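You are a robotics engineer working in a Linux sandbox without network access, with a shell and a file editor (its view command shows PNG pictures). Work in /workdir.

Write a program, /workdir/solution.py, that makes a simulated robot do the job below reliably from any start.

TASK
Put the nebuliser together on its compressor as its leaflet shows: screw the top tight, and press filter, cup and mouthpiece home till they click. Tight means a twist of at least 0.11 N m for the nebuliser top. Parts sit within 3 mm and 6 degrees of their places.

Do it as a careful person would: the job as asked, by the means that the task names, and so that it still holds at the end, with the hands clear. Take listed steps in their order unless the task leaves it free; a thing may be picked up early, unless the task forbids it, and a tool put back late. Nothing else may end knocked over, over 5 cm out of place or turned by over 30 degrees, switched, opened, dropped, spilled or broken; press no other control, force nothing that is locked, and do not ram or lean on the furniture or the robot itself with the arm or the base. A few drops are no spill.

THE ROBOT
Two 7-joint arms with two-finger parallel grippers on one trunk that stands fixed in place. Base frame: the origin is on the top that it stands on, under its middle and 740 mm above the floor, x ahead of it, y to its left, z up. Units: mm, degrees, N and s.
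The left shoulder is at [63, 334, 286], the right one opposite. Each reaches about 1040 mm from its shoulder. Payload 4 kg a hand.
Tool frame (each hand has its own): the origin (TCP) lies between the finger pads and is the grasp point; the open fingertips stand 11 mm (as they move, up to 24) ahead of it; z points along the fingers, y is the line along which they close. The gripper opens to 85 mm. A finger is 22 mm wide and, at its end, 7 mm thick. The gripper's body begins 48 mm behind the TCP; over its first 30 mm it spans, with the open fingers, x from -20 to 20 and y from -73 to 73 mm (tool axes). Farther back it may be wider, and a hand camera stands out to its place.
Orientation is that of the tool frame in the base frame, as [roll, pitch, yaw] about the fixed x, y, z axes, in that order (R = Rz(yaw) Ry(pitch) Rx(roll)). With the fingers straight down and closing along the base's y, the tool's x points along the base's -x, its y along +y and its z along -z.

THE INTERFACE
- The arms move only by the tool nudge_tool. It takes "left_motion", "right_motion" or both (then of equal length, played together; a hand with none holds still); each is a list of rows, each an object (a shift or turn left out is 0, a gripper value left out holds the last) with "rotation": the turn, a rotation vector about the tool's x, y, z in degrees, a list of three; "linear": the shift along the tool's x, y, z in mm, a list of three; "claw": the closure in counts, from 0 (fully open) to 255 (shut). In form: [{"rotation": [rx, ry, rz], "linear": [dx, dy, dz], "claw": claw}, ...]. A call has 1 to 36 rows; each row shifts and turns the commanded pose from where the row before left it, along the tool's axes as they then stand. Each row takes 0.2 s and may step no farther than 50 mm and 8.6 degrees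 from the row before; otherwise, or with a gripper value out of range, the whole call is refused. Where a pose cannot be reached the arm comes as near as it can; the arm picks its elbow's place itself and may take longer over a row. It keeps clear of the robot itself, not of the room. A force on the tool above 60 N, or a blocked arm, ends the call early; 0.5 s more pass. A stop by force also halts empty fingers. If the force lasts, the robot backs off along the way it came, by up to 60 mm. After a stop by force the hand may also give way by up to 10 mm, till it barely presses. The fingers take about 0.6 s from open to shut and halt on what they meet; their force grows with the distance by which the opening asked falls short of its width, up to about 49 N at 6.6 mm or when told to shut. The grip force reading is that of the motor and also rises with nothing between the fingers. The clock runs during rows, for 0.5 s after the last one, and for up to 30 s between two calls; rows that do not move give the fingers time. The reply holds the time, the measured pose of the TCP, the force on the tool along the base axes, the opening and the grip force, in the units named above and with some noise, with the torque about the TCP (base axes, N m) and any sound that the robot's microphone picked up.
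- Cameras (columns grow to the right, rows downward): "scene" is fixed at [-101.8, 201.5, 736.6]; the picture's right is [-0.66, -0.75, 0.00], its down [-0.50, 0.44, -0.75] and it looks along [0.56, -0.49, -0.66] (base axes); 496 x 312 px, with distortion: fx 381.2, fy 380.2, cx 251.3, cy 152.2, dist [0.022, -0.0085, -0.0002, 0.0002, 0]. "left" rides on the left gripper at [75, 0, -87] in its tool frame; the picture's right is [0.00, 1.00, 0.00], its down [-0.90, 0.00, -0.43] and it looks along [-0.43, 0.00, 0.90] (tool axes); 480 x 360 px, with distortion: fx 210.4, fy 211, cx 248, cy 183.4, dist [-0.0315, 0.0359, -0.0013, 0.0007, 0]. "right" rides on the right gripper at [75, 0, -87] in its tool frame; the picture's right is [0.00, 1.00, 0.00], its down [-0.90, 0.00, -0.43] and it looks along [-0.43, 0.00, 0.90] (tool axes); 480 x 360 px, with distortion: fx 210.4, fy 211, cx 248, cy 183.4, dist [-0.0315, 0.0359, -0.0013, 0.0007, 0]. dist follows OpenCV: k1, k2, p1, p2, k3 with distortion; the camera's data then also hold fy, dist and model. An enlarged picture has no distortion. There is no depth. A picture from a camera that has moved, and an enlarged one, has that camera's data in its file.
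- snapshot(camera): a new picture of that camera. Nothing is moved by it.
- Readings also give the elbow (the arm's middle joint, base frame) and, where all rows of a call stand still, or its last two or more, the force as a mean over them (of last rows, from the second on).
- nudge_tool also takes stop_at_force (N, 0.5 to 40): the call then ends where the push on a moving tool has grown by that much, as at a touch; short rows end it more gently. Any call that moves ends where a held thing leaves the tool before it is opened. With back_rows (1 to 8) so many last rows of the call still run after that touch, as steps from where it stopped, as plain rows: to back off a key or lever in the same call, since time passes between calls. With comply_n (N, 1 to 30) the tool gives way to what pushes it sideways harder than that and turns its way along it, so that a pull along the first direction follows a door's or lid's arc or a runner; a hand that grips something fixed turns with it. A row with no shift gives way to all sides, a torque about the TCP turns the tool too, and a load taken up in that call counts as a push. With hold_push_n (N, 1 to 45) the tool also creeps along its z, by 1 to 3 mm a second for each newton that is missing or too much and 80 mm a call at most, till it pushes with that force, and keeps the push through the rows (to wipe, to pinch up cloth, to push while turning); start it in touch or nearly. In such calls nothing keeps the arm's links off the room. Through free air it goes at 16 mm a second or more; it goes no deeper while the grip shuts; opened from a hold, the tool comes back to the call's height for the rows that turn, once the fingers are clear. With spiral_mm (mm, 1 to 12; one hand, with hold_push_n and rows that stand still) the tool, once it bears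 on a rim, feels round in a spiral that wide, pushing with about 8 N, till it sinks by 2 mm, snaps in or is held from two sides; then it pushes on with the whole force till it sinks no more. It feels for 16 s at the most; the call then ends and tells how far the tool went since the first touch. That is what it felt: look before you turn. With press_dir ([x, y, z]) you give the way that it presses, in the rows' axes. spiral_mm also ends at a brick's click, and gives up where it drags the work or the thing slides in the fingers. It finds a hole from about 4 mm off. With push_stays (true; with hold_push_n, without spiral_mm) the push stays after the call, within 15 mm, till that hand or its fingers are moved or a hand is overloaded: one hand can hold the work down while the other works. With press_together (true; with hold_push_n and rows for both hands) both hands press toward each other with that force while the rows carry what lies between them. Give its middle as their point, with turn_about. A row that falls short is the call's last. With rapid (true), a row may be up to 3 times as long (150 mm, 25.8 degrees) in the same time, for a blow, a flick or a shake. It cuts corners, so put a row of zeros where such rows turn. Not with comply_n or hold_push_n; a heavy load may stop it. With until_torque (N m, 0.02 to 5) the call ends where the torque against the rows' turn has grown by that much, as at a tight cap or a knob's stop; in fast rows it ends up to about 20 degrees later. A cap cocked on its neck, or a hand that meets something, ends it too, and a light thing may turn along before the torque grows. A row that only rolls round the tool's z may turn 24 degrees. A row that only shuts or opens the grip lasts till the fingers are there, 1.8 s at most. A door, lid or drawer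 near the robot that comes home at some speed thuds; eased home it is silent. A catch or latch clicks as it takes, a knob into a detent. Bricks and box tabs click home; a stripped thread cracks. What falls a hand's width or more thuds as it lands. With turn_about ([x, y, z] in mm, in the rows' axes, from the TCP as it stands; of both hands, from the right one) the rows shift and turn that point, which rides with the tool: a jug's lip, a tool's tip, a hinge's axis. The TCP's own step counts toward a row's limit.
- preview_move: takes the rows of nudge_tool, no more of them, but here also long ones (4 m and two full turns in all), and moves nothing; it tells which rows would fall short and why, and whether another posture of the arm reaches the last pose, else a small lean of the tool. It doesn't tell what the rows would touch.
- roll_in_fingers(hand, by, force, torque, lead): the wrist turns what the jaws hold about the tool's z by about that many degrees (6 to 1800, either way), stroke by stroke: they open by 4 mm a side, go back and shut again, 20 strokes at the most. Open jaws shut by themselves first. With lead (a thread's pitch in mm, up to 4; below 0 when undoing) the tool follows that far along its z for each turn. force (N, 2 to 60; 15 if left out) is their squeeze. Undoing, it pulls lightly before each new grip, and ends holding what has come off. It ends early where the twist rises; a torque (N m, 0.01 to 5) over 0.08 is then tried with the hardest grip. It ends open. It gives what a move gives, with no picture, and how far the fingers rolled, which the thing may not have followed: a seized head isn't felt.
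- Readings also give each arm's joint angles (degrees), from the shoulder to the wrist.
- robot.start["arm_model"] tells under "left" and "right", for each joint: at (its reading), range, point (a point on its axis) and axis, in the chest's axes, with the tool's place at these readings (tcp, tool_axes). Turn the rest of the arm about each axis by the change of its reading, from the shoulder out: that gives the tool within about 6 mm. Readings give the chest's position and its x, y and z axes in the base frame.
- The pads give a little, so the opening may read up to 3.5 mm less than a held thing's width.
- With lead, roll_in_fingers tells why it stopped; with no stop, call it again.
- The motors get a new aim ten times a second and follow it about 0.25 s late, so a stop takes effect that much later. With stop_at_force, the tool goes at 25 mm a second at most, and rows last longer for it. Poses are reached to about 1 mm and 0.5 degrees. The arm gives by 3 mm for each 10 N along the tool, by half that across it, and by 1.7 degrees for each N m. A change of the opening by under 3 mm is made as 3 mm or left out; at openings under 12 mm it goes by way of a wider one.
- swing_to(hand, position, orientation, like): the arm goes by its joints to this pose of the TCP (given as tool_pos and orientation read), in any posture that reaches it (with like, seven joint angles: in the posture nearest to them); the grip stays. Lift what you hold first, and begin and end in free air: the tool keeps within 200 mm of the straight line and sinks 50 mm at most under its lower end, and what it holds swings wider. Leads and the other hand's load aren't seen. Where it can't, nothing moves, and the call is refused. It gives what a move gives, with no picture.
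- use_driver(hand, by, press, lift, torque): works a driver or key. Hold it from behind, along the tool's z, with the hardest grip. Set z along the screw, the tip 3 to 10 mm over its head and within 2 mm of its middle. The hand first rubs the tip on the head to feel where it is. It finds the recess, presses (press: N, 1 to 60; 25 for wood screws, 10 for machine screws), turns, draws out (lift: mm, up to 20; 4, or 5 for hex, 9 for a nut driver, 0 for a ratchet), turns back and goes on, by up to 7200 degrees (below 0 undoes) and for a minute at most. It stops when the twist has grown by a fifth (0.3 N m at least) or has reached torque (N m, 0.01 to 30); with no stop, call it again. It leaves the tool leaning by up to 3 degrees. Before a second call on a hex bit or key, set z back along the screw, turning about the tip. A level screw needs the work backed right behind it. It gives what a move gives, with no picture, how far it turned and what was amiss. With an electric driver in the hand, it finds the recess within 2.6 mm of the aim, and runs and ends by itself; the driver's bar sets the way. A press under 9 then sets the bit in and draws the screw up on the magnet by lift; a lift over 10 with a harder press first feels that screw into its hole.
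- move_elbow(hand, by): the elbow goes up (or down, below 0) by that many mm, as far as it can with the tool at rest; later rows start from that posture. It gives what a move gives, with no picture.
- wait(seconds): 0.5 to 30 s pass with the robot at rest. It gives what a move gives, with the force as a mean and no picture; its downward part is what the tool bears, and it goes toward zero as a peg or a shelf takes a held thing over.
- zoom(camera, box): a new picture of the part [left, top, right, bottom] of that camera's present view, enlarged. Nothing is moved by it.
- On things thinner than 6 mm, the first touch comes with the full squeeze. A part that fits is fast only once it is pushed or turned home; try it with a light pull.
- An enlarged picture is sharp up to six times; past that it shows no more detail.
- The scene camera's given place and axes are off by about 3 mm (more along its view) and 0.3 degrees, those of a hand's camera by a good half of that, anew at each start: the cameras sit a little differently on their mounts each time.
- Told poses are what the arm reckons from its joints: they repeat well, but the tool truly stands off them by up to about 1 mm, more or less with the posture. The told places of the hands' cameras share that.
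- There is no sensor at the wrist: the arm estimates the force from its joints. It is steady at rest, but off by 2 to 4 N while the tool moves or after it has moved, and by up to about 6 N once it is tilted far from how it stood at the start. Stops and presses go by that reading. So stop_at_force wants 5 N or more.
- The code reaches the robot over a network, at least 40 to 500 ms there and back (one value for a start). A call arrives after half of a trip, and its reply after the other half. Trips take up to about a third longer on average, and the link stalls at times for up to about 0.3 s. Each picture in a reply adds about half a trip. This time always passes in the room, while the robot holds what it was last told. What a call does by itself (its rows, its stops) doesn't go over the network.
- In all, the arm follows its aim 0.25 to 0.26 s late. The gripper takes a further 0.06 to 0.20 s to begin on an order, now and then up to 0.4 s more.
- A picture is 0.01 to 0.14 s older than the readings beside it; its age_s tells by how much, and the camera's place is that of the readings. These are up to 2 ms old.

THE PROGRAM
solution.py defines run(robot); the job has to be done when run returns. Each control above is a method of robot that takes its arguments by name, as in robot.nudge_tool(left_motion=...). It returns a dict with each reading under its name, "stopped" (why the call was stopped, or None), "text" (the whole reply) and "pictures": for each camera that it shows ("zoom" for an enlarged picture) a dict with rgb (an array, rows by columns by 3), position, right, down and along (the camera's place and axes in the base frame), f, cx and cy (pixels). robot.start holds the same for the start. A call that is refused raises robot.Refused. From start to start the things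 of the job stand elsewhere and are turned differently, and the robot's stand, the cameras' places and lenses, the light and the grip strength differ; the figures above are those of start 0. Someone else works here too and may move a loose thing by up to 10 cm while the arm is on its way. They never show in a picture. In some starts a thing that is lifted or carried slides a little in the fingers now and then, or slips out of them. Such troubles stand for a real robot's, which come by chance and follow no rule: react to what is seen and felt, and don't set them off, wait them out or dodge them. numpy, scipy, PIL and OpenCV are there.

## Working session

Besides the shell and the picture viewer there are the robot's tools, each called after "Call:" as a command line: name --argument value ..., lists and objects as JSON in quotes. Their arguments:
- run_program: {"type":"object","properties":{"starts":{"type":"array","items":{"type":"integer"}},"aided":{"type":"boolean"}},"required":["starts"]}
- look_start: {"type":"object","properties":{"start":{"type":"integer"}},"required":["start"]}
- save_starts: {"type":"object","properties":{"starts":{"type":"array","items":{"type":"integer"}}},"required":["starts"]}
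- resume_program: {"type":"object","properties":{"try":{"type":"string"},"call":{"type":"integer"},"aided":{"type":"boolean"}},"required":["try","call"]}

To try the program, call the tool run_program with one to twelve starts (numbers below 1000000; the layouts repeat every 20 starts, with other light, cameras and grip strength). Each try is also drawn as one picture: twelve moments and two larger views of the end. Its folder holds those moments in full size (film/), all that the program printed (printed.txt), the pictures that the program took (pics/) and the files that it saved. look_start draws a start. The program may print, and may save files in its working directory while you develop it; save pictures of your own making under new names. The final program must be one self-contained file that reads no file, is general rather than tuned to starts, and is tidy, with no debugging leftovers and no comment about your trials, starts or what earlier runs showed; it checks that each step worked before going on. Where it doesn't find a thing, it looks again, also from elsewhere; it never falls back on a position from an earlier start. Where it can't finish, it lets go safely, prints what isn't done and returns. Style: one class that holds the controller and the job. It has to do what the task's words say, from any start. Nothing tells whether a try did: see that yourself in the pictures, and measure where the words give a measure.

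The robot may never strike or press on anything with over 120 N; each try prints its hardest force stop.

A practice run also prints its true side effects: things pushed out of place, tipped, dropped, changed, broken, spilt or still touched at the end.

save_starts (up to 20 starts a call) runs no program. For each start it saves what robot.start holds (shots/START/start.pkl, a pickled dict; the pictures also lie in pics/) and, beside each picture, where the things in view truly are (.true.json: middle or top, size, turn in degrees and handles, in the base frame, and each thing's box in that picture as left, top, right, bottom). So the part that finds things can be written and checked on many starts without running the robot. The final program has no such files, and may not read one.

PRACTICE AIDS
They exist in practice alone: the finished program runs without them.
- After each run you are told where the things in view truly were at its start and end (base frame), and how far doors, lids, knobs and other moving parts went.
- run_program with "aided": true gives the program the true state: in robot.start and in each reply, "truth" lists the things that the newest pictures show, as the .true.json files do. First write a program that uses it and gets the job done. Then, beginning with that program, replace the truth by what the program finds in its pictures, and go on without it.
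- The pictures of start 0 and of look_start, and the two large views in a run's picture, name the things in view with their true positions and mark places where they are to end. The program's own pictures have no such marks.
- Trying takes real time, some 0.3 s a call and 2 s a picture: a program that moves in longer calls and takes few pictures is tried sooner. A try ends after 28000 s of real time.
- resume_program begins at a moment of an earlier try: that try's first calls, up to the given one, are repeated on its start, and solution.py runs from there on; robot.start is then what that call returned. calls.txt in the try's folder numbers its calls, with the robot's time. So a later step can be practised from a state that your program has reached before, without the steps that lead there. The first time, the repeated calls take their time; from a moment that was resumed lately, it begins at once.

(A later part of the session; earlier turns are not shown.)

```bash
cd /workdir && ls && wc -l src/* dev/* && cat src/a_head.py
```

```text
dev
pics
runs
shots
solution.py
src
start0
view
  287 src/a_head.py
  104 src/b_ctl.py
  168 src/c_see.py
  120 src/d_plan.py
   65 src/e_job.py
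   72 dev/base.py
    5 dev/build.sh
   40 dev/dbg.py
   20 dev/e1.py
   23 dev/e2.py
   26 dev/e3.py
   25 dev/e4.py
   27 dev/e5.py
   15 dev/e6.py
   72 dev/geo.py
   29 dev/kin.py
   68 dev/mo.py
   15 dev/mont.py
   83 dev/shape.py
   15 dev/show.py
   39 dev/tsee.py
   21 dev/x1.py
 1339 total
"""Assemble the nebuliser on its compressor: filter, cup, baffle, top, mouthpiece.

Things are located by fitting their outlines to pictures of the right hand's camera.
Poses are 4 x 4 matrices in the base frame, in mm and degrees. A part's own frame has
its origin under its middle and z along its axis, as it stands in the finished device.
"""
import itertools

import cv2
import numpy as np
from scipy.spatial.transform import Rotation

X, Y, Z = np.eye(3)


def shift(*offset):
    pose = np.eye(4)
    pose[:3, 3] = np.hstack(offset)
    return pose


def up(height):
    return shift(0, 0, height)


def turn(axis, degrees=1.0):
    pose = np.eye(4)
    pose[:3, :3] = cv2.Rodrigues(np.radians(degrees) * np.asarray(axis, float))[0]
    return pose


def inverse(pose):
    return np.linalg.inv(pose)


def apply(pose, points):
    return np.asarray(points, float) @ pose[:3, :3].T + pose[:3, 3]


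def length(vectors):
    return np.linalg.norm(vectors, axis=-1)


def unit(vectors):
    return vectors / np.maximum(length(vectors), 1e-9)[..., None]


def bearing(vector):
    return np.degrees(np.arctan2(vector[1], vector[0]))


def angle_between(first, second):
    return np.degrees(np.arccos(np.clip(first @ second, -1, 1)))


def rotation_vector(pose):
    return Rotation.from_matrix(pose[:3, :3]).as_rotvec(degrees=True)


def hand_down(heading, lean=0.0):
    """Fingers down and leaning toward the heading; the camera is on the side away from it."""
    return turn(Z, heading) @ turn(Y, 180 - lean)


def lathe(*profile, sides=40, centre=(0, 0), phase=0):
    """Corners of the convex solid with these (radius, height) rings."""
    angles = np.radians(phase + np.arange(sides) * 360 / sides)
    ring = np.c_[np.cos(angles), np.sin(angles), np.zeros(sides)]
    return np.vstack([radius * ring + (*centre, height) for radius, height in profile])


def block(centre, half, rounding=0.0):
    """Corners of a box, with rounded edges if asked."""
    angles = np.radians(np.linspace(0, 90, 5 if rounding else 1))
    bulge = np.array([(np.cos(a) * np.cos(b), np.sin(a) * np.cos(b), np.sin(b)) for a in angles for b in angles])
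    corner = np.array(half) + rounding * (bulge - 1)
    return np.vstack([centre + signs * corner for signs in itertools.product((-1, 1), repeat=3)])


# Each thing as a union of convex pieces.
HOUSING = block((0, 0, 39), (80, 60, 39), 12)
SWITCH = (44, 29, 79.4)
SHAPES = {
    "compressor": [lathe((20.8, 78), (20.8, 92), sides=6, centre=(-36, -8), phase=30),
                   lathe((13, 78), (13, 86.9), centre=(44, -16)), block(SWITCH, (11.9, 6.9, 1.4), 0.6)],
    "filter": [lathe((8.9, 0), (8.9, 8.5)), lathe((13.5, 8.5), (13.5, 20), (12, 21))],
    "cup": [lathe((15.1, 0), (15.1, 14), sides=6), lathe((14.6, 14), (19, 19.2), (19, 56.8), (18.2, 58))],
    "baffle": [lathe((13.4, 0), (13.4, 1.9), (7.4, 12)), lathe((7.4, 12), (7.4, 26), (6, 30)),
               lathe((6, 30), (6, 53.5), (4.5, 56))],
    "top": [lathe((22.5, 0), (22.5, 16)), lathe((10.9, 16), (10.9, 44), (9.6, 45))],
    "mouthpiece": [lathe((14.5, 0), (14.5, 31.1), (10.3, 36)), block((0, -20.85, 27), (9.9, 20.85, 5), 3.9)],
}
MIDDLE = {"compressor": (0, 0, 78), "filter": (0, 0, 13), "cup": (0, 0, 30), "baffle": (0, 0, 24),
          "top": (0, 0, 18), "mouthpiece": (0, -8, 20)}

# The ways in which a part can lie on the table: (tilt of its axis, spin about it).
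RESTS = {
    "filter": [(0, 0), (180, 0), (90, 0), (62, 0)],
    "cup": [(90, 0), (90, 20), (90, 40), (0, 0), (180, 0)],
    "baffle": [(0, 0), (98.2, 0)],
    "top": [(0, 0), (112.5, 0), (90, 0), (180, 0)],
    "mouthpiece": [(90, 86), (90, -86), (0, 0), (180, 0), (51, 0), (170, 0)],
}

# seat: its pose on the compressor; entry: its way from first contact to the seat; period: the turn
# after which it fits again (0 if round); pitch: how far off its axis the hand may be to mount it;
# grips: (point on the part, width, how far the fingertips pass the point, spins that are possible).
PARTS = {
    "filter": {"seat": shift(44, -16, 78.5), "entry": 9, "period": 0, "pitch": 0,
               "grips": [((0, 0, 14.5), 27, 7, None)]},
    "cup": {"seat": shift(-36, -8, 78) @ turn(Z, 30), "entry": 14, "period": 60, "pitch": 50,
            "grips": [((0, 0, 39), 38, 9, None)]},
    "baffle": {"seat": shift(-36, -8, 98), "entry": 38, "period": 0, "pitch": 0,
               "grips": [((0, 0, 48), 12, 7, None)]},
    "top": {"seat": shift(-36, -8, 124), "entry": 12, "period": 0, "pitch": 0,
            "grips": [((0, 0, 9), 45, 6, None)]},
    "mouthpiece": {"seat": shift(-36, -8, 145), "entry": 25, "period": 360, "pitch": 50,
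                   "grips": [((0, 0, 20), 29, 9, (90, 270)), ((0, -13.6, 25), 56, 7, (0, 180))]},
}

TABLE = ((-20, 570), (-520, 170))
SURROUNDINGS = [(shift(0, 0, 0), (72, 45, 130)), (shift(-40, 20, 0), (60, 45, 1000)),
                (shift(850, 0, 0), (200, 1500, 1500)), (shift(0, 480, 0), (1500, 200, 1500)),
                (shift(0, 330, 0), (1500, 200, 90))]
LEFT_PARK = shift(330, 380, 400) @ hand_down(70)
LOOKOUTS = [shift(400, -200, 320) @ hand_down(180), shift(230, -110, 290) @ hand_down(180),
            shift(290, -360, 290) @ hand_down(180), shift(330, 0, 310) @ hand_down(200),
            shift(400, -350, 310) @ hand_down(120), shift(170, -130, 250) @ hand_down(240)]
MAX_ZOOM = 6.0
GOOD_FIT = 0.68
JAW_PLAY = 13.0
HOVER = 70.0


def project(picture, points):
    local = apply(inverse(picture["pose"]), points)
    return picture["f"] * local[..., :2] / np.maximum(local[..., 2:], 5) + picture["centre"]


def sight(picture, pixel, height):
    """The point at this height that the pixel shows."""
    origin = picture["pose"][:3, 3]
    ray = picture["pose"][:3, :3] @ np.r_[(pixel - picture["centre"]) / picture["f"], 1]
    return origin + ray * (height - origin[2]) / min(ray[2], -1e-3)


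def sample(image, pixels, interpolation=cv2.INTER_LINEAR):
    return cv2.remap(image, pixels.astype(np.float32), None, interpolation, borderMode=cv2.BORDER_REPLICATE)


def outline(picture, layers, pose, screens=(), spacing=4.0):
    """Points, pixels and outward normals along the visible outlines, and the share that is visible.

    Each layer is a union of convex pieces and hides the layers after it; screens hide them all.
    """
    def hull(corners):
        pixels = project(picture, corners)
        order = cv2.convexHull(pixels.astype(np.float32), returnPoints=False)[:, 0]
        order = np.r_[order, order[0]]
        sides = np.diff(pixels[order], axis=0)
        normals = unit(sides[:, ::-1] * (1, -1))
        return corners[order], np.r_[0, np.cumsum(length(sides))], normals, (pixels[order[1:]] * normals).sum(1)

    hulls = [hull(corners) for corners in screens]
    found = []
    for layer in layers:
        own = [hull(apply(pose, corners)) for corners in layer]
        hulls += own
        for corners, run, normals, _ in own:
            stations = np.arange(0, run[-1], max(spacing, run[-1] / 400))
            points = np.column_stack([np.interp(stations, run, column) for column in corners.T])
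            pixels = project(picture, points)
            seen = ((pixels > 4) & (pixels < picture["size"] - 5)).all(1)
            outer = np.ones(len(points), bool)
            for index, (other, _, sides, offsets) in enumerate(hulls):
                if other is not corners:
                    keep = seen if index < len(screens) else outer
                    keep &= (pixels @ sides.T - offsets).max(1) > 1
            facing = normals[np.searchsorted(run, stations, "right") - 1]
            found.append(np.c_[points, pixels, facing, seen][outer])
    found = np.vstack(found)
    visible = found[found[:, 7] > 0]
    return visible[:, :3], visible[:, 3:5], visible[:, 5:7], len(visible) / len(found)


def nearest_edges(picture, pixels, normals, reach):
    """How far along each normal the likeliest edge lies, and how surely it is one and not a shadow's."""
    steps = np.arange(-reach - 5, reach + 5.1, 0.5)
    profile = sample(picture["tone"], pixels[:, None] + steps[:, None] * normals[:, None], cv2.INTER_CUBIC)
    slope = length(profile[:, 4:] - profile[:, :-4]) / (2 * picture["grain"])
    before, here, after, steps = slope[:, 7:-9], slope[:, 8:-8], slope[:, 9:-7], steps[10:-10]
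    crisp = (here >= np.maximum(before, after)) * (here - 2 * np.minimum(slope[:, :-16], slope[:, 16:]))
    merit = np.minimum(crisp, 8 + 0.05 * crisp) * np.exp(-(steps / reach) ** 2)
    best = np.arange(len(pixels)), merit.argmax(1)
    bend = np.minimum(before[best] - 2 * here[best] + after[best], -1e-6)
    misses = steps[best[1]] + np.clip((before[best] - after[best]) / (4 * bend), -0.5, 0.5)
    return misses, np.clip(crisp[best] / 2 - 0.25, 0, 1)


def edge_maps(picture):
    """Evidence of crisp edges at a third of the picture's size, for eight directions of the normal."""
    across, down = (cv2.Sobel(picture["tone"], -1, *order, scale=0.125) for order in ((1, 0), (0, 1)))
    angles = np.arange(8, dtype=np.float32) * np.pi / 8
    slopes = [length(np.cos(angle) * across + np.sin(angle) * down) / picture["grain"] for angle in angles]
    maps = []
    for index, slope in enumerate(slopes):
        soft = cv2.morphologyEx(slope, cv2.MORPH_OPEN, cv2.getStructuringElement(cv2.MORPH_ELLIPSE, (9, 9)))
        evidence = np.clip((slope - 2 * soft - 1.5 * slopes[index - 4] - 1) / 3, 0, 1)
        evidence = cv2.dilate(cv2.GaussianBlur(evidence, (0, 0), 1), np.ones((5, 5)))
        maps.append(cv2.GaussianBlur(evidence, (0, 0), 2)[::3, ::3])
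    return maps


def tint(picture, name):
    """How much each pixel looks like the thing, or like its switch for the compressor."""
    colour = picture["tone"] - np.log(cv2.medianBlur(picture["rgb"], 75) + np.float32(25))
    red, green, blue = np.moveaxis(colour, 2, 0)
    if name in ("compressor", "baffle"):
        return green - np.maximum(red, blue)
    if name == "filter":
        return np.minimum(red, green) - blue
    if name == "top":
        return blue - np.maximum(red, green)
    vivid = cv2.dilate(np.uint8(np.ptp(colour, axis=2) > 0.4), np.ones((7, 7)))
    return np.minimum(length(cv2.Laplacian(picture["tone"], -1, ksize=3)), 0.25) * (1 - vivid)


def resting(name, place, heading, tilt, spin):
    """The pose of a part that lies on the table with its middle over this place."""
    pose = shift(place[:2], 0) @ turn(Z, heading) @ turn(X, tilt) @ turn(Z, spin) @ inverse(shift(MIDDLE[name]))
    return up(-apply(pose, np.vstack(SHAPES[name]))[:, 2].min()) @ pose


def leeway(frame, shifts, turns, axis=Z, spin=0.0):
    """Covariance of a pose: spreads along and about the frame's axes, and about one more axis."""
    spread = np.zeros((6, 7))
    spread[:3, :3] = frame[:3, :3] * shifts
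    spread[3:, 3:] = np.c_[frame[:3, :3] * turns, axis * spin]
    return spread @ spread.T


def fingertip(width):
    """How far the fingertips stand ahead of the TCP at this opening."""
    return np.sqrt(57.0 ** 2 - (width / 2 - 6.1) ** 2) - 32.9


def hand_blocks(width):
    """The pieces of the gripper that its camera sees, in the tool frame."""
    half, tip = width / 2, fingertip(width)
    finger = [block((0, half + 6.5, tip - 22), (11.5, 6.5, 23)), block((0, half + 18, tip - 58), (18, 22, 20))]
    return finger + [piece * (1, -1, 1) for piece in finger] + [block((0, 0, -62), (20, 45, 14))]


def hand_spheres(width):
    """Spheres (x, y, z, radius) in the tool frame that cover the hand, its cameras and the wrist."""
    half, tip = width / 2, fingertip(width)
    finger = [(x, half + 3.5, tip - z, 3.5) for x in (-8, 0, 8) for z in (3, 11, 19, 27, 35)]
    finger += [(0, half + 6.5, tip - z, 7) for z in (13, 23, 33)]
    finger += [(0, half + 15, tip - 50, 18), (0, (half + 70) / 2, tip / 2 - 58, 22), (0, 55, -68, 23)]
    body = [(0, 0, -72, 25), (0, 28, -85, 28), (0, -28, -85, 28), (-40, 0, -104, 28), (80, 0, -102, 26)]
    body += [(58, y, -155, 28) for y in (-25, 0, 25)] + [(0, 0, -z, 52) for z in range(135, 320, 36)]
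    return np.array(finger + [(x, -y, z, radius) for x, y, z, radius in finger] + body)


def solid(pose, *size):
    """An obstacle about this pose: a cylinder (radius, half height) or a box (three half sizes)."""
    return inverse(pose), np.array(size, float)


def bounding_solid(pose, corners):
    middle, half = (corners.max(0) + corners.min(0)) / 2, np.ptp(corners, axis=0) / 2
    is_round = abs(half[0] - half[1]) < 0.15 * half[0]
    return solid(pose @ shift(middle), *((half[:2].max(), half[2]) if is_round else half))


def clearance(spheres, solids):
    least = np.inf
    for into, size in solids:
        local = np.abs(apply(into, spheres[:, :3]))
        if len(size) == 2:
            local = np.column_stack([np.hypot(local[:, 0], local[:, 1]), local[:, 2]])
        beyond = local - size
        distance = length(np.maximum(beyond, 0)) + np.minimum(beyond.max(1), 0)
        least = min(least, (distance - spheres[:, 3]).min())
    return least
```

```bash
cd /workdir && cat src/b_ctl.py src/c_see.py
```

```text
class NebuliserJob:
    """The right arm does the work; the left one waits out of its way."""

    def __init__(self, robot):
        self.robot = robot
        self.reading = dict(robot.start)
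        self.random = np.random.default_rng(0)
        self.arms = {hand: self.measure_arm(hand) for hand in ("left", "right")}
        self.aim = self.tool()
        self.camera_error = np.eye(4)
        self.height_doubt = 1.0
        self.lens = self.develop(robot.start["pictures"]["right"])
        self.mount = inverse(self.tool()) @ self.lens["pose"]
        foot = shift(self.arms["right"]["shoulder"][:2], 0)
        self.fixtures = [solid(pose, *size) for pose, size in SURROUNDINGS]
        self.fixtures += [solid(foot, 52, 200), solid(foot @ up(270), 75, 80)]
        self.clutter = []
        self.places = {}
        self.mounted = {}
        self.held = None
        self.hold = None
        self.hold_width = 0.0
        self.clicks = 0

    # ------------------------------------------------------------------ the arm

    def order(self, control, **arguments):
        reply = getattr(self.robot, control)(**arguments)
        self.reading.update(reply)
        self.clicks += "click" in reply["text"]
        return reply

    def tool(self):
        pose = shift(self.reading["right_tool_pos"])
        pose[:3, :3] = Rotation.from_euler("xyz", self.reading["right_orientation"], degrees=True).as_matrix()
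        return pose

    def width(self):
        return self.reading["right_width"]

    def force(self):
        return np.array(self.reading["right_ft_force"])

    def chain(self, joints, hand="right"):
        """How each link is moved from the arm model's posture, and last the pose of the tool."""
        model, chest = self.reading["arm_model"][hand], shift(self.reading["chest position"])
        links = [chest]
        for angle, start, point, axis in zip(joints, model["at"], np.array(model["point"]), model["axis"]):
            joint = turn(axis, angle - start)
            joint[:3, 3] = point - joint[:3, :3] @ point
            links.append(links[-1] @ joint)
        tool = shift(model["tcp"])
        tool[:3, :3] = np.transpose(model["tool_axes"])
        return links[1:] + [links[-1] @ tool]

    def measure_arm(self, hand):
        """Link lengths and senses of the joints, taken from the arm standing straight up."""
        model = self.reading["arm_model"][hand]
        *links, tool = self.chain(np.zeros(7), hand)
        points = np.array([apply(link, point) for link, point in zip(links, model["point"])])
        senses = [np.sign((link[:3, :3] @ axis).sum()) for link, axis in zip(links, model["axis"])]
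        return {"shoulder": np.r_[points[0, :2], points[1, 2]], "lengths": np.diff([*points[1::2, 2], tool[2, 3]]),
                "senses": np.array(senses), "flange": tool[:3, :3], "range": np.array(model["range"])}

    def joints(self, pose, hand="right"):
        """Joint angles for a tool pose with the elbow up, or None if it isn't well within reach."""
        arm = self.arms[hand]
        upper, fore, wrist = arm["lengths"]
        reach = pose[:3, 3] - wrist * pose[:3, 2] - arm["shoulder"]
        cosine = (reach @ reach - upper ** 2 - fore ** 2) / (2 * upper * fore)
        if abs(cosine) > 0.95:
            return None
        elbow = np.degrees(np.arccos(cosine))
        shoulder = angle_between(unit(reach), Z) - bearing((upper + fore * cosine, fore * np.sqrt(1 - cosine ** 2)))
        rest = (turn(Z, bearing(reach)) @ turn(Y, shoulder + elbow))[:3, :3].T @ pose[:3, :3] @ arm["flange"].T
        joints = arm["senses"] * (bearing(reach), shoulder, 0, elbow, bearing(rest[:, 2]),
                                  angle_between(rest[:, 2], Z), bearing(rest[2] * (-1, 1, 1)))
        within = (joints > arm["range"][:, 0] + 3).all() and (joints < arm["range"][:, 1] - 3).all()
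        return joints if within and abs(joints[5]) > 10 and abs(joints[0]) < 125 else None

    def swing(self, pose, hand="right"):
        angles = Rotation.from_matrix(pose[:3, :3]).as_euler("xyz", degrees=True)
        reply = self.order("swing_to", hand=hand, position=pose[:3, 3].tolist(), orientation=angles.tolist(),
                           like=self.joints(pose, hand).tolist())
        if hand == "right":
            self.aim = self.tool() if reply["stopped"] else pose
        if reply["stopped"]:
            raise RuntimeError(f"the {hand} arm was stopped on its way")

    def glide(self, pose, stride=20.0, twist=8.0, settle=1, **options):
        """Move the tool along a straight line, by so many mm and degrees a row."""
        motion = inverse(self.aim) @ pose
        spin = rotation_vector(motion)
        count = int(np.clip(np.ceil(max(length(motion[:3, 3]) / stride, length(spin) / twist)), 1, 36 - settle))
        rows = [{"linear": (turn(spin, -index / count) @ motion[:, 3] / count)[:3].tolist(),
                 "rotation": (spin / count).tolist()} for index in range(count)]
        reply = self.order("nudge_tool", right_motion=rows + [{}] * settle, **options)
        self.aim = self.tool() if reply["stopped"] or "hold_push_n" in options else pose
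        return reply

    def jaws(self, width):
        claw = np.interp(width, (0, 24.8, 38.9, 52.2, 64.8, 85), (255, 180, 140, 100, 60, 0))
        self.order("nudge_tool", right_motion=[{"claw": int(round(claw))}])

    # ------------------------------------------------------------------ seeing

    def picture(self, point=None, span=None):
        """A picture of the hand camera: the whole view, or this many mm around a point."""
        size = self.lens["size"]
        middle, half = size / 2, size / 2
        if point is not None:
            camera = dict(self.lens, pose=self.tool() @ self.mount)
            depth = max(apply(inverse(camera["pose"]), point)[2], 20)
            half = half * np.clip(span * camera["f"] / depth / size[1], 1 / MAX_ZOOM, 1)
            middle = np.clip(project(camera, point), half, size - half)
        box = np.clip(np.r_[middle - half, middle + half], 0, np.r_[size, size])
        return self.develop(self.robot.zoom(camera="right", box=box.tolist())["pictures"]["zoom"])

    def develop(self, raw):
        pose = shift(raw["position"])
        pose[:3, :3] = Rotation.from_matrix(np.c_[raw["right"], raw["down"], raw["along"]]).as_matrix()
        rgb = np.ascontiguousarray(raw["rgb"], np.uint8)
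        tone = cv2.GaussianBlur(np.log(rgb + np.float32(25)), (0, 0), 1.1)
        grain = max(float(np.median(length(tone[:, 2:] - tone[:, :-2]))) / 2, 0.002)
        return {"pose": pose @ self.camera_error, "f": raw["f"], "centre": np.array([raw["cx"], raw["cy"]]),
                "size": np.array(rgb.shape[1::-1], float), "rgb": rgb, "tone": tone, "grain": grain}

    def layers(self, name):
        """A thing's convex pieces, front layer first; the compressor includes what is mounted on it."""
        if name != "compressor":
            return [SHAPES[name]]
        mounted = [apply(seat, piece) for part, seat in self.mounted.items() for piece in SHAPES[part]]
        return [SHAPES[name] + mounted, [HOUSING]]

    def pieces(self, name, pose):
        return [apply(pose, piece) for layer in self.layers(name) for piece in layer]

    def screens(self, picture, name, pose):
        """What may hide the thing: the hand, what it holds, and other things nearer to the camera."""
        if name == self.held:
            return []
        tool, eye = self.tool(), picture["pose"][:3, 3]
        screens = [apply(tool, piece) for piece in hand_blocks(self.width())]
        if self.held:
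            screens += self.pieces(self.held, tool @ self.hold)
        distance = length(apply(pose, MIDDLE[name]) - eye)
        for other, place in self.places.items():
            offset = apply(place, MIDDLE[other]) - eye
            if other != name and length(offset) < distance and offset @ picture["pose"][:3, 2] > 30:
                screens += self.pieces(other, place)
        return screens

    def edge_equations(self, name, pose, picture, screens, reach):
        """Weighted rows that tie small motions of the thing and of the camera to the edges found."""
        points, pixels, normals, share = outline(picture, self.layers(name), pose, screens)
        if len(points) < 15:
            return np.zeros((0, 12)), np.zeros(0), 0.0
        misses, found = nearest_edges(picture, pixels, normals, reach)
        axes, eye = picture["pose"][:3, :3], picture["pose"][:3, 3]
        local = (points - eye) @ axes
        pull = np.c_[normals, -(normals * local[:, :2]).sum(1) / local[:, 2]] @ axes.T * picture["f"] / local[:, 2:]
        rows = np.c_[pull, np.radians(np.cross(points - apply(pose, MIDDLE[name]), pull)),
                     -pull @ axes, -np.radians(np.cross(points - eye, pull)) @ axes]
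        weights = found / np.hypot(1, misses / (reach / 3)) / (reach / 2)
        quality = np.mean(found * np.exp(-(misses / 2) ** 2)) * min(1, share / (0.2 if name == "compressor" else 0.6))
        return rows * weights[:, None], misses * weights, quality

    def refine(self, name, pose, views, freedom, calibrate=False):
        """Fit a pose to (picture, screens) views; gives the pose, its quality and the camera's error."""
        prior = np.diag([0] * 6 + ([0.3] * 3 + [30.0] * 3 if calibrate else [1e9] * 6))
        prior[:6, :6] = np.linalg.inv(freedom)
        total, error = np.zeros(12), np.eye(4)
        for reach in (24, 18, 14) * calibrate + (12, 9, 6, 5, 4, 3, 3, 3):
            rows, misses, qualities = zip(*(
                self.edge_equations(name, pose, dict(picture, pose=picture["pose"] @ error), screens, reach)
                for picture, screens in views))
            rows, misses = np.vstack(rows), np.hstack(misses)
            step = np.linalg.solve(rows.T @ rows + prior, rows.T @ misses - prior @ total)
            total += step
            middle = apply(pose, MIDDLE[name])
            pose = shift(middle + step[:3]) @ turn(step[3:6]) @ shift(-middle) @ pose
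            error = shift(total[6:9]) @ turn(total[9:])
        return pose, min(qualities), error

    def match(self, name, guesses, picture, reach, freedom=None):
        """Slide each guessed pose over the picture by up to reach mm and refine the likeliest.

        Without a freedom of its own the thing is taken to rest on the table. Gives (pose, quality).
        """
        screens = self.screens(picture, name, guesses[0])
        depth = apply(inverse(picture["pose"]) @ guesses[0], MIDDLE[name])[2]
        cells = int(np.clip(reach * picture["f"] / max(depth, 20) / 3, 1, 60))
        if "edges" not in picture:
            picture["edges"] = edge_maps(picture)
        maps = [np.pad(evidence, cells + 1) for evidence in picture["edges"]]
        ranked = []
        for guess in guesses:
            _, pixels, normals, _ = outline(picture, self.layers(name), guess, screens, 7)
            if len(pixels) < 10:
                continue
            directions = np.round(bearing(normals.T) / 22.5).astype(int) % 8
            votes = sum(maps[direction][v:v + 2 * cells + 1, u:u + 2 * cells + 1]
                        for direction, (u, v) in zip(directions, np.round(pixels / 3).astype(int) + 1))
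            peaks = np.argwhere((votes == cv2.dilate(votes, np.ones((3, 3)))) & (votes > 0.7 * votes.max()))
            ranked += [(votes[v, u] / (len(pixels) + 10), guess, 3.0 * (np.array([u, v]) - cells)) for v, u in peaks]
        fits = [(guesses[0], 0.0)]
        for _, guess, slide in sorted(ranked, key=lambda entry: -entry[0])[:4]:
            middle = apply(guess, MIDDLE[name])
            if freedom is None:
                guess = shift(sight(picture, project(picture, middle) + slide, middle[2]) - middle) @ guess
            else:
                guess = shift(picture["pose"][:3, :2] @ slide * depth / picture["f"]) @ guess
            on_table = leeway(np.eye(4), (10, 10, self.height_doubt), (0.05, 0.05, 15), guess[:3, 2], 10)
            fits.append(self.refine(name, guess, [(picture, screens)], on_table if freedom is None else freedom)[:2])
        return max(fits, key=lambda fit: fit[1])

    def spots(self, picture, name):
        """Places on the table where the picture shows the thing's colour, likeliest first."""
        likeness = tint(picture, name)
        known = [apply(self.tool(), piece) for piece in hand_blocks(self.width())]
        for other, place in self.places.items():
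            known += self.pieces(other, place) if other != name else []
        for piece in known:
            hull = cv2.convexHull(np.clip(project(picture, piece), -2000, 2000).astype(np.int32))
            cv2.polylines(cv2.fillConvexPoly(likeness, hull, 0), [hull], True, 0, 5)
        likeness = cv2.GaussianBlur(likeness, (0, 0), 6 if name in ("cup", "mouthpiece") else 3)
        rows, columns = np.nonzero((likeness == cv2.dilate(likeness, np.ones((15, 15)))) & (likeness > 0.025))
        spots = []
        for index in np.argsort(-likeness[rows, columns]):
            spot = sight(picture, np.array([columns[index], rows[index]]), SWITCH[2] if name == "compressor" else 16)
            on_table = all(low < value < high for value, (low, high) in zip(spot, TABLE))
            if on_table and clearance(np.r_[spot, 0][None], self.fixtures) > 10:
                spots.append(spot)
        return spots[:7]

    def identify(self, name, spot):
        """Look closely at a spot and try every way in which the thing could lie there."""
        if name == "compressor":
            guesses = [shift(spot) @ turn(Z, yaw) @ inverse(shift(SWITCH)) for yaw in range(0, 360, 5)]
            return self.match(name, guesses, self.picture(spot, 270), 10)
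        picture, fits = self.picture(spot, 120), []
        for tilt, spin in RESTS[name]:
            period = 360 if tilt % 180 else PARTS[name]["period"]
            guesses = [resting(name, spot, heading, tilt, spin) for heading in range(0, period or 1, 6)]
            pose, quality = self.match(name, guesses, picture, 28)
            fits.append((pose, quality - 0.08 * (tilt != RESTS[name][0][0])))
        return max(fits, key=lambda fit: fit[1])

    def confirm(self, name, reach=8):
        """Measure a thing anew where it was last seen; forget its place if it isn't there."""
        place = self.places[name]
        picture = self.picture(apply(place, MIDDLE[name]), 190 if name == "compressor" else 95)
        pose, quality = self.match(name, [place], picture, reach)
        if quality > GOOD_FIT:
            self.places[name] = pose
        return quality > GOOD_FIT

    def find_leaflet(self, picture):
        """The leaflet's stand as an obstacle, from the long straight edge where it meets the table."""
        xs, ys = np.arange(370.0, 590.0, 1.5), np.arange(-520.0, 150.0, 5.0)
        lines = []
        for slant in np.arange(-12, 12.1, 0.5):
            frame = shift(0, -180, 0) @ turn(Z, slant) @ shift(0, 180, 0)
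            grid = np.stack(np.broadcast_arrays(xs[:, None], ys, 0.0), -1)
            grey = sample(picture["tone"], project(picture, apply(frame, grid))).mean(2)
            rise = cv2.blur(np.clip(grey[4:] - grey[:-4], -0.06, 0.06), (84, 1), borderType=cv2.BORDER_CONSTANT)
            lines += [(row.max(), x, frame @ shift(x, ys[row.argmax()], 0)) for row, x in zip(rise, xs[2:])]
        strongest = max(line[0] for line in lines)
        nearest = min(x for strength, x, _ in lines if strength > 0.75 * strongest)
        foot = max((line for line in lines if line[1] < nearest + 8), key=lambda line: line[0])[2]
        return solid(foot @ turn(Y, 28) @ shift(97, 0, 100), 100, 235, 205)
```

```bash
cd /workdir && cat src/d_plan.py src/e_job.py dev/dbg.py dev/build.sh dev/x1.py
```

```text
    # ------------------------------------------------------------------ planning

    def obstacles(self, *ignored):
        solids = self.fixtures + self.clutter
        for name, place in self.places.items():
            if name not in ignored:
                solids += [bounding_solid(place, piece) for layer in self.layers(name) for piece in layer]
        return solids

    def room(self, tools, width, solids, load=()):
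        """How near the hand and its load (points in the tool frame) come to the solids, and to the table."""
        spheres = np.vstack([hand_spheres(width), *(np.r_[point, 0] for point in load)])
        spheres = np.vstack([np.c_[apply(tool, spheres[:, :3]), spheres[:, 3]] for tool in tools])
        return clearance(spheres, solids), (spheres[:, 2] - spheres[:, 3]).min()

    def route(self, goal):
        """Poses through which the arm can swing to the goal untouched, as low as there is room."""
        start, solids = self.tool(), self.obstacles()
        load = np.vstack(self.pieces(self.held, self.hold))[::5] if self.held else ()
        margin = min(15, *self.room([start, goal], self.width(), solids, load)) - 2
        detours = [[]]
        for height in (120, 170, 230, 300):
            ends = [up(height - pose[2, 3]) @ pose for pose in (start, goal) if pose[2, 3] < height - 15]
            detours += [[end] for end in ends] + [ends]
        detours += [detour[:cut] + [LOOKOUTS[0]] + detour[cut:] for detour in detours for cut in (0, 1)]
        for detour in detours:
            postures = [self.reading["right_joint angles"]] + [self.joints(pose) for pose in detour + [goal]]
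            if all(posture is not None for posture in postures):
                steps = np.vstack([np.linspace(a, b, int(np.abs(b - a).max() / 3) + 3)
                                   for a, b in itertools.pairwise(postures)])
                if min(self.room([self.chain(step)[-1] for step in steps], self.width(), solids, load)) > margin:
                    return detour + [goal]
        raise RuntimeError("there is no free way for the arm")

    def travel(self, goal):
        for pose in self.route(goal):
            self.swing(pose)

    def effort(self, tool, hover, width, solids):
        """How awkward it is to work at this pose, coming from hover; infinite if it can't be done."""
        postures = [self.joints(tool), self.joints(hover)]
        if any(posture is None for posture in postures) or np.ptp(postures, axis=0).max() > 45:
            return np.inf
        free, floor = self.room([tool, (tool + hover) / 2, hover], width + JAW_PLAY, solids)
        if free < 3 or floor < 1.2:
            return np.inf
        extreme = np.abs(postures).max(0)
        strain = np.maximum(extreme - (90, 90, 0, 136, 110, 105, 130), 0).sum()
        lean = angle_between(tool[:3, 2], -Z)
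        return 60 / min(free, 25) + lean ** 2 / 200 + 30 * abs(tool[2, 1]) + strain / 3 + extreme[6] / 40

    def grasps(self, name, place):
        """All ways to take a part that lies so: (effort, tool pose in the part's frame, width, pitch)."""
        level = bearing(place[2, :3]) if abs(place[2, 2]) < 0.99 else -bearing(place[:, 0])
        ways = []
        for point, width, depth, spins in PARTS[name]["grips"]:
            for spin, pitch in itertools.product(spins or level + np.arange(0, 360, 15), range(-180, 180, 5)):
                if pitch % 10 == 0 or abs(pitch) in (45, 135):
                    ways.append((shift(point) @ hand_down(spin, pitch) @ up(depth - fingertip(width)), width, abs(pitch)))
        if abs(place[2, 2]) < 0.1:
            width = np.vstack(SHAPES[name])[:, 2].max()
            for spin, side in itertools.product(level + np.arange(0, 360, 10), (-90, 90)):
                ways.append((up(width / 2) @ turn(Z, spin) @ turn(X, side) @ up(9 - fingertip(width)), width, np.inf))
        solids, grasps = self.obstacles(name), []
        for grasp, width, pitch in ways:
            tool = place @ grasp
            if tool[2, 2] < -0.55 and abs(tool[2, 1]) < 0.3:
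                effort = self.effort(tool, tool @ up(-HOVER), width, solids) + 10 * np.isinf(pitch)
                if np.isfinite(effort):
                    grasps.append((effort + self.whim * self.random.random(), grasp, width, pitch))
        return sorted(grasps, key=lambda grasp: grasp[0])

    def best_seat(self, name, grasp, width):
        """(effort, pose on the compressor) of the handiest among a part's equally good seats."""
        part, solids, seats = PARTS[name], self.obstacles(name), []
        for yaw in range(0, 360, part["period"] or 15):
            seat = part["seat"] @ turn(Z, yaw)
            tool = self.places["compressor"] @ seat @ grasp
            seats.append((self.effort(up(3) @ tool, up(part["entry"] + HOVER / 2) @ tool, width, solids), seat))
        return min(seats, key=lambda seat: seat[0])

    def mounting_grasp(self, name, grasps):
        """The best of these grasps with which the part can go straight to its seat, or None."""
        usable = [grasp for grasp in grasps if grasp[3] <= PARTS[name]["pitch"]][:8]
        efforts = [effort + pitch ** 2 / 200 + self.best_seat(name, grasp, width)[0] for effort, grasp, width, pitch in usable]
        return usable[int(np.argmin(efforts))] if np.isfinite(efforts).any() else None

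    def free_spots(self, name):
        """Places on the table with room around them and in easy reach, best first."""
        solids, shoulder = self.obstacles(name), self.arms["right"]["shoulder"]

        def merit(spot):
            free = clearance(np.array([[*spot, 10, 0], [*spot, 100, 20]]), solids)
            return (min(free, 90) + min(length(spot - shoulder[:2]) - 275, 0)
                    - 0.04 * length(spot - self.places[name][:2, 3]))

        spots = []
        for spot in sorted(np.mgrid[140:461:20, -340:21:20].reshape(2, -1).T, key=merit, reverse=True):
            if all(length(spot - other) > 55 for other in spots) and clearance(np.array([[*spot, 10, 0]]), solids) > 45:
                spots.append(spot)
        return spots[:6]

    def stopovers(self, name, grasps):
        """Ways to take a part and lay it down anew, easiest first: (effort, grasp, its new place)."""
        place, solids, moves = self.places[name], self.obstacles(name), []
        kinds = {}
        for grasp in grasps:
            kinds.setdefault((grasp[3], *np.round((place @ grasp[1])[2, :2], 1)), grasp)
        for rank, spot in enumerate(self.free_spots(name)):
            for tilt, spin in PARTS[name]["stopovers"]:
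                for grasp in kinds.values():
                    spins = (spin,) if spin is not None else bearing(grasp[1][:, 2 if np.isinf(grasp[3]) else 0]) * -1 + np.array([-90, 90])
                    for heading, roll in itertools.product(range(0, 360, 30), spins):
                        target = resting(name, spot, heading, tilt, roll)
                        tool = target @ grasp[1]
                        if tool[2, 2] < -0.55:
                            effort = self.effort(tool, up(HOVER / 2) @ tool, grasp[2], solids)
                            moves.append((grasp[0] + effort + 2 * rank, grasp, target))
        return sorted((move for move in moves if np.isfinite(move[0])), key=lambda move: move[0])

    # ------------------------------------------------------------------ handling

    def survey(self, wanted):
        """Look the table over, from more places if need be, until the wanted things are found."""
        loose = [name for name in SHAPES if name not in self.mounted and name != self.held]
        unseen = list(loose)
        for lookout in LOOKOUTS:
            self.travel(lookout)
            unseen = [name for name in unseen if name not in self.places or not self.confirm(name)]
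            picture = self.picture() if unseen else None
            for name in sorted(unseen, key=lambda name: name in ("cup", "mouthpiece")):
                for spot in self.spots(picture, name):
                    pose, quality = self.identify(name, spot)
                    if quality > GOOD_FIT:
                        self.places[name] = pose
                        unseen.remove(name)
                        break
            if not unseen:
                return
        missing = [name for name in unseen if name in wanted]
        if missing:
            raise RuntimeError(f"the {missing[0]} is nowhere to be seen")

    def calibrate(self):
        """Find how the hand camera sits on its mount from three views of the compressor."""
        place, views = self.places["compressor"], []
        middle = apply(place, MIDDLE["compressor"])
        facing = bearing(self.arms["right"]["shoulder"] - middle)
        for heading, height in ((facing - 85, 200), (facing + 85, 200), (facing, 290)):
            self.travel(shift(middle[:2], height) @ hand_down(heading) @ shift(-20, 0, 0))
            self.order("wait", seconds=0.5)
            picture = self.picture(middle, 170)
            views.append((picture, self.screens(picture, "compressor", place)))
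        freedom = leeway(np.eye(4), (10, 10, 0.05), (0.01, 0.01, 5))
        pose, quality, error = self.refine("compressor", place, views, freedom, calibrate=True)
        if quality < GOOD_FIT:
            raise RuntimeError("the views of the compressor don't agree")
        self.places["compressor"], self.camera_error, self.height_doubt = pose, self.camera_error @ error, 0.3

    def check_hold(self):
        """Measure how the part sits between the fingers."""
        name, tool = self.held, self.tool()
        pose = tool @ self.hold
        picture = self.picture(apply(pose, MIDDLE[name]), 85)
        pinch = up(fingertip(self.width()) - 8)
        guesses = [tool @ pinch @ turn(Y, tip) @ inverse(pinch) @ self.hold for tip in (0, -5, 5, -11, 11)]
        pose, quality = self.match(name, guesses, picture, 12, leeway(tool, (4, 0.5, 4), (0.7, 8, 0.7), pose[:3, 2], 4))
        if quality < GOOD_FIT:
            raise RuntimeError(f"the {name} is not in the hand")
        self.hold = inverse(tool) @ pose

    def pick(self, name, grasp, width):
        self.jaws(width + JAW_PLAY)
        self.travel(self.places[name] @ grasp @ up(-HOVER))
        if not self.confirm(name):
            raise RuntimeError(f"the {name} has been moved")
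        tool = self.places[name] @ grasp
        self.glide(tool @ up(-35))
        if self.glide(tool, stop_at_force=10)["stopped"]:
            raise RuntimeError(f"the hand met something on its way to the {name}")
        self.jaws(width - 5)
        self.held, self.hold = name, inverse(self.tool()) @ self.places.pop(name)
        self.glide(tool @ up(-HOVER / 2))
        self.check_hold()


import pickle, time, base64, sys
from PIL import Image, ImageDraw
np.set_printoptions(precision=2, suppress=True, linewidth=170)
def P6(M): return np.r_[M[:3,3],rotation_vector(M)].round(2)
class Dbg(NebuliserJob):
    n=0; calls=0; whim=0
    def log(s,*a):
        with open('log.txt','a') as f: print(f"[{s.calls} {s.reading['clock']:.0f}s]",*a,file=f)
    def order(s,control,**kw):
        r=NebuliserJob.order(s,control,**kw); s.calls+=1
        ex=[l for l in r['text'].split('\n') if not l.startswith(('left','right_','chest','clock','right joints'))]
        R=s.reading; s.line=' '.join(map(str,[R['right_tool_pos'],R['right_orientation'],'F',R['right_ft_force'],'Tz',R['right_ft_torque'][2],'w',R['right_width'],R['right_gripper_force'],ex or '']))
        s.log(control[:5],{k:v for k,v in kw.items() if k not in('right_motion','position','orientation','like','hand')} or '',s.line); return r
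    def picture(s,*a):
        p=NebuliserJob.picture(s,*a); s.calls+=1; return p
    def draw(s,name,pose,q,picture,tag):
        im=picture['rgb'].copy()
        for a in outline(picture,s.layers(name),pose,s.screens(picture,name,pose))[1]: cv2.circle(im,(int(round(a[0])),int(round(a[1]))),1,(255,0,0),-1)
        Image.fromarray(im).save(f'm{s.calls:03d}_{name[:4]}_{tag}{q*100:.0f}.jpg',quality=88)
    def match(s,name,guesses,picture,*a,**k):
        pose,q=NebuliserJob.match(s,name,guesses,picture,*a,**k); s.lastpic=picture
        who=sys._getframe(1).f_code.co_name
        if who!='identify':
            s.draw(name,pose,q,picture,'h' if name==s.held else 'c')
            s.log('  FIT',who,name,f'q{q:.2f}',pose[:3,3].round(2),'moved',(apply(pose,MIDDLE[name])-apply(guesses[0],MIDDLE[name])).round(2),rotation_vector(inverse(guesses[0])@pose).round(1))
        return pose,q
    def identify(s,name,spot,*a):
        pose,q=NebuliserJob.identify(s,name,spot,*a); s.log('  ID',name,f'q{q:.2f}',apply(pose,MIDDLE[name]).round(1),f'tilt {angle_between(pose[:3,2],Z):.0f}')
        if q>0.5: s.draw(name,pose,q,s.lastpic,'i')
        return pose,q
    def truth(s,*names):
        r=s.robot.snapshot(camera='scene'); s.calls+=1
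        return [(t['name'].split()[-1],t['centre'],t['yaw'],t['tilt'],t['foot_top_z']) for t in r.get('truth',[]) if t['name'].split()[-1] in names]
    def save(s,tag=''):
        d={k:v for k,v in s.__dict__.items() if k not in('robot','lastpic')}; d['reading']={k:v for k,v in s.reading.items() if k!='pictures'}; d['lens']={k:v for k,v in s.lens.items() if k not in('rgb','tone')}
        pickle.dump(d,open(f'state{s.calls:03d}{tag}.pkl','wb'))
    @classmethod
    def load(c,robot,blob):
        s=c.__new__(c); s.__dict__.update(pickle.loads(base64.b64decode(blob))); s.robot=robot; return s
#!/bin/bash
# usage: build.sh script [state.pkl]
cd /workdir; cat src/[a-e]_*.py dev/dbg.py > solution.py
[ -n "$2" ] && echo "BLOB='$(base64 -w0 $2)'" >> solution.py || echo "BLOB=None" >> solution.py
cat $1 >> solution.py; python3 -c "import solution"
def bring(j,name):
    g=j.mounting_grasp(name,j.grasps(name,j.places[name])); print(name,g[0],g[3])
    j.pick(name,g[1],g[2]); seat=j.best_seat(name,inverse(j.hold),g[2])[1]; e=PARTS[name]['entry']
    T=lambda z:up(z)@j.places['compressor']@seat@inverse(j.hold)
    j.travel(T(e+35))
    while not j.confirm('compressor'):
        j.survey(['compressor']); seat=j.best_seat(name,inverse(j.hold),g[2])[1]; j.travel(T(e+35))
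    j.check_hold(); j.glide(T(e+4),settle=2); j.confirm('compressor'); j.check_hold()
    return T,seat
def run(robot):
    j=Dbg(robot); j.swing(LEFT_PARK,'left'); j.swing(LOOKOUTS[0]); j.fixtures.append(j.find_leaflet(j.picture()))
    j.survey(SHAPES); j.calibrate(); print('cam',P6(j.camera_error)); j.survey(SHAPES); j.save()
    for name in ('filter','cup'):
        T,seat=bring(j,name); j.seat=seat; j.save(); j.jaws(0)
        for z in (PARTS[name]['entry']-3,3,0,-3,-6,-9,-12,-15,-18,-21):
            c=j.clicks; j.glide(T(z),stride=3,settle=2)
            print(z,(j.tool()[:3,3]-T(0)[:3,3]).round(1),j.line[j.line.index('F'):])
            if j.clicks>c: break
        j.glide(T(0)); j.jaws(j.width()+13); j.held=None; j.mounted[name]=seat; j.glide(T(50)); print(j.truth(name)); j.save()
        j.survey(SHAPES)
    j.save()
```

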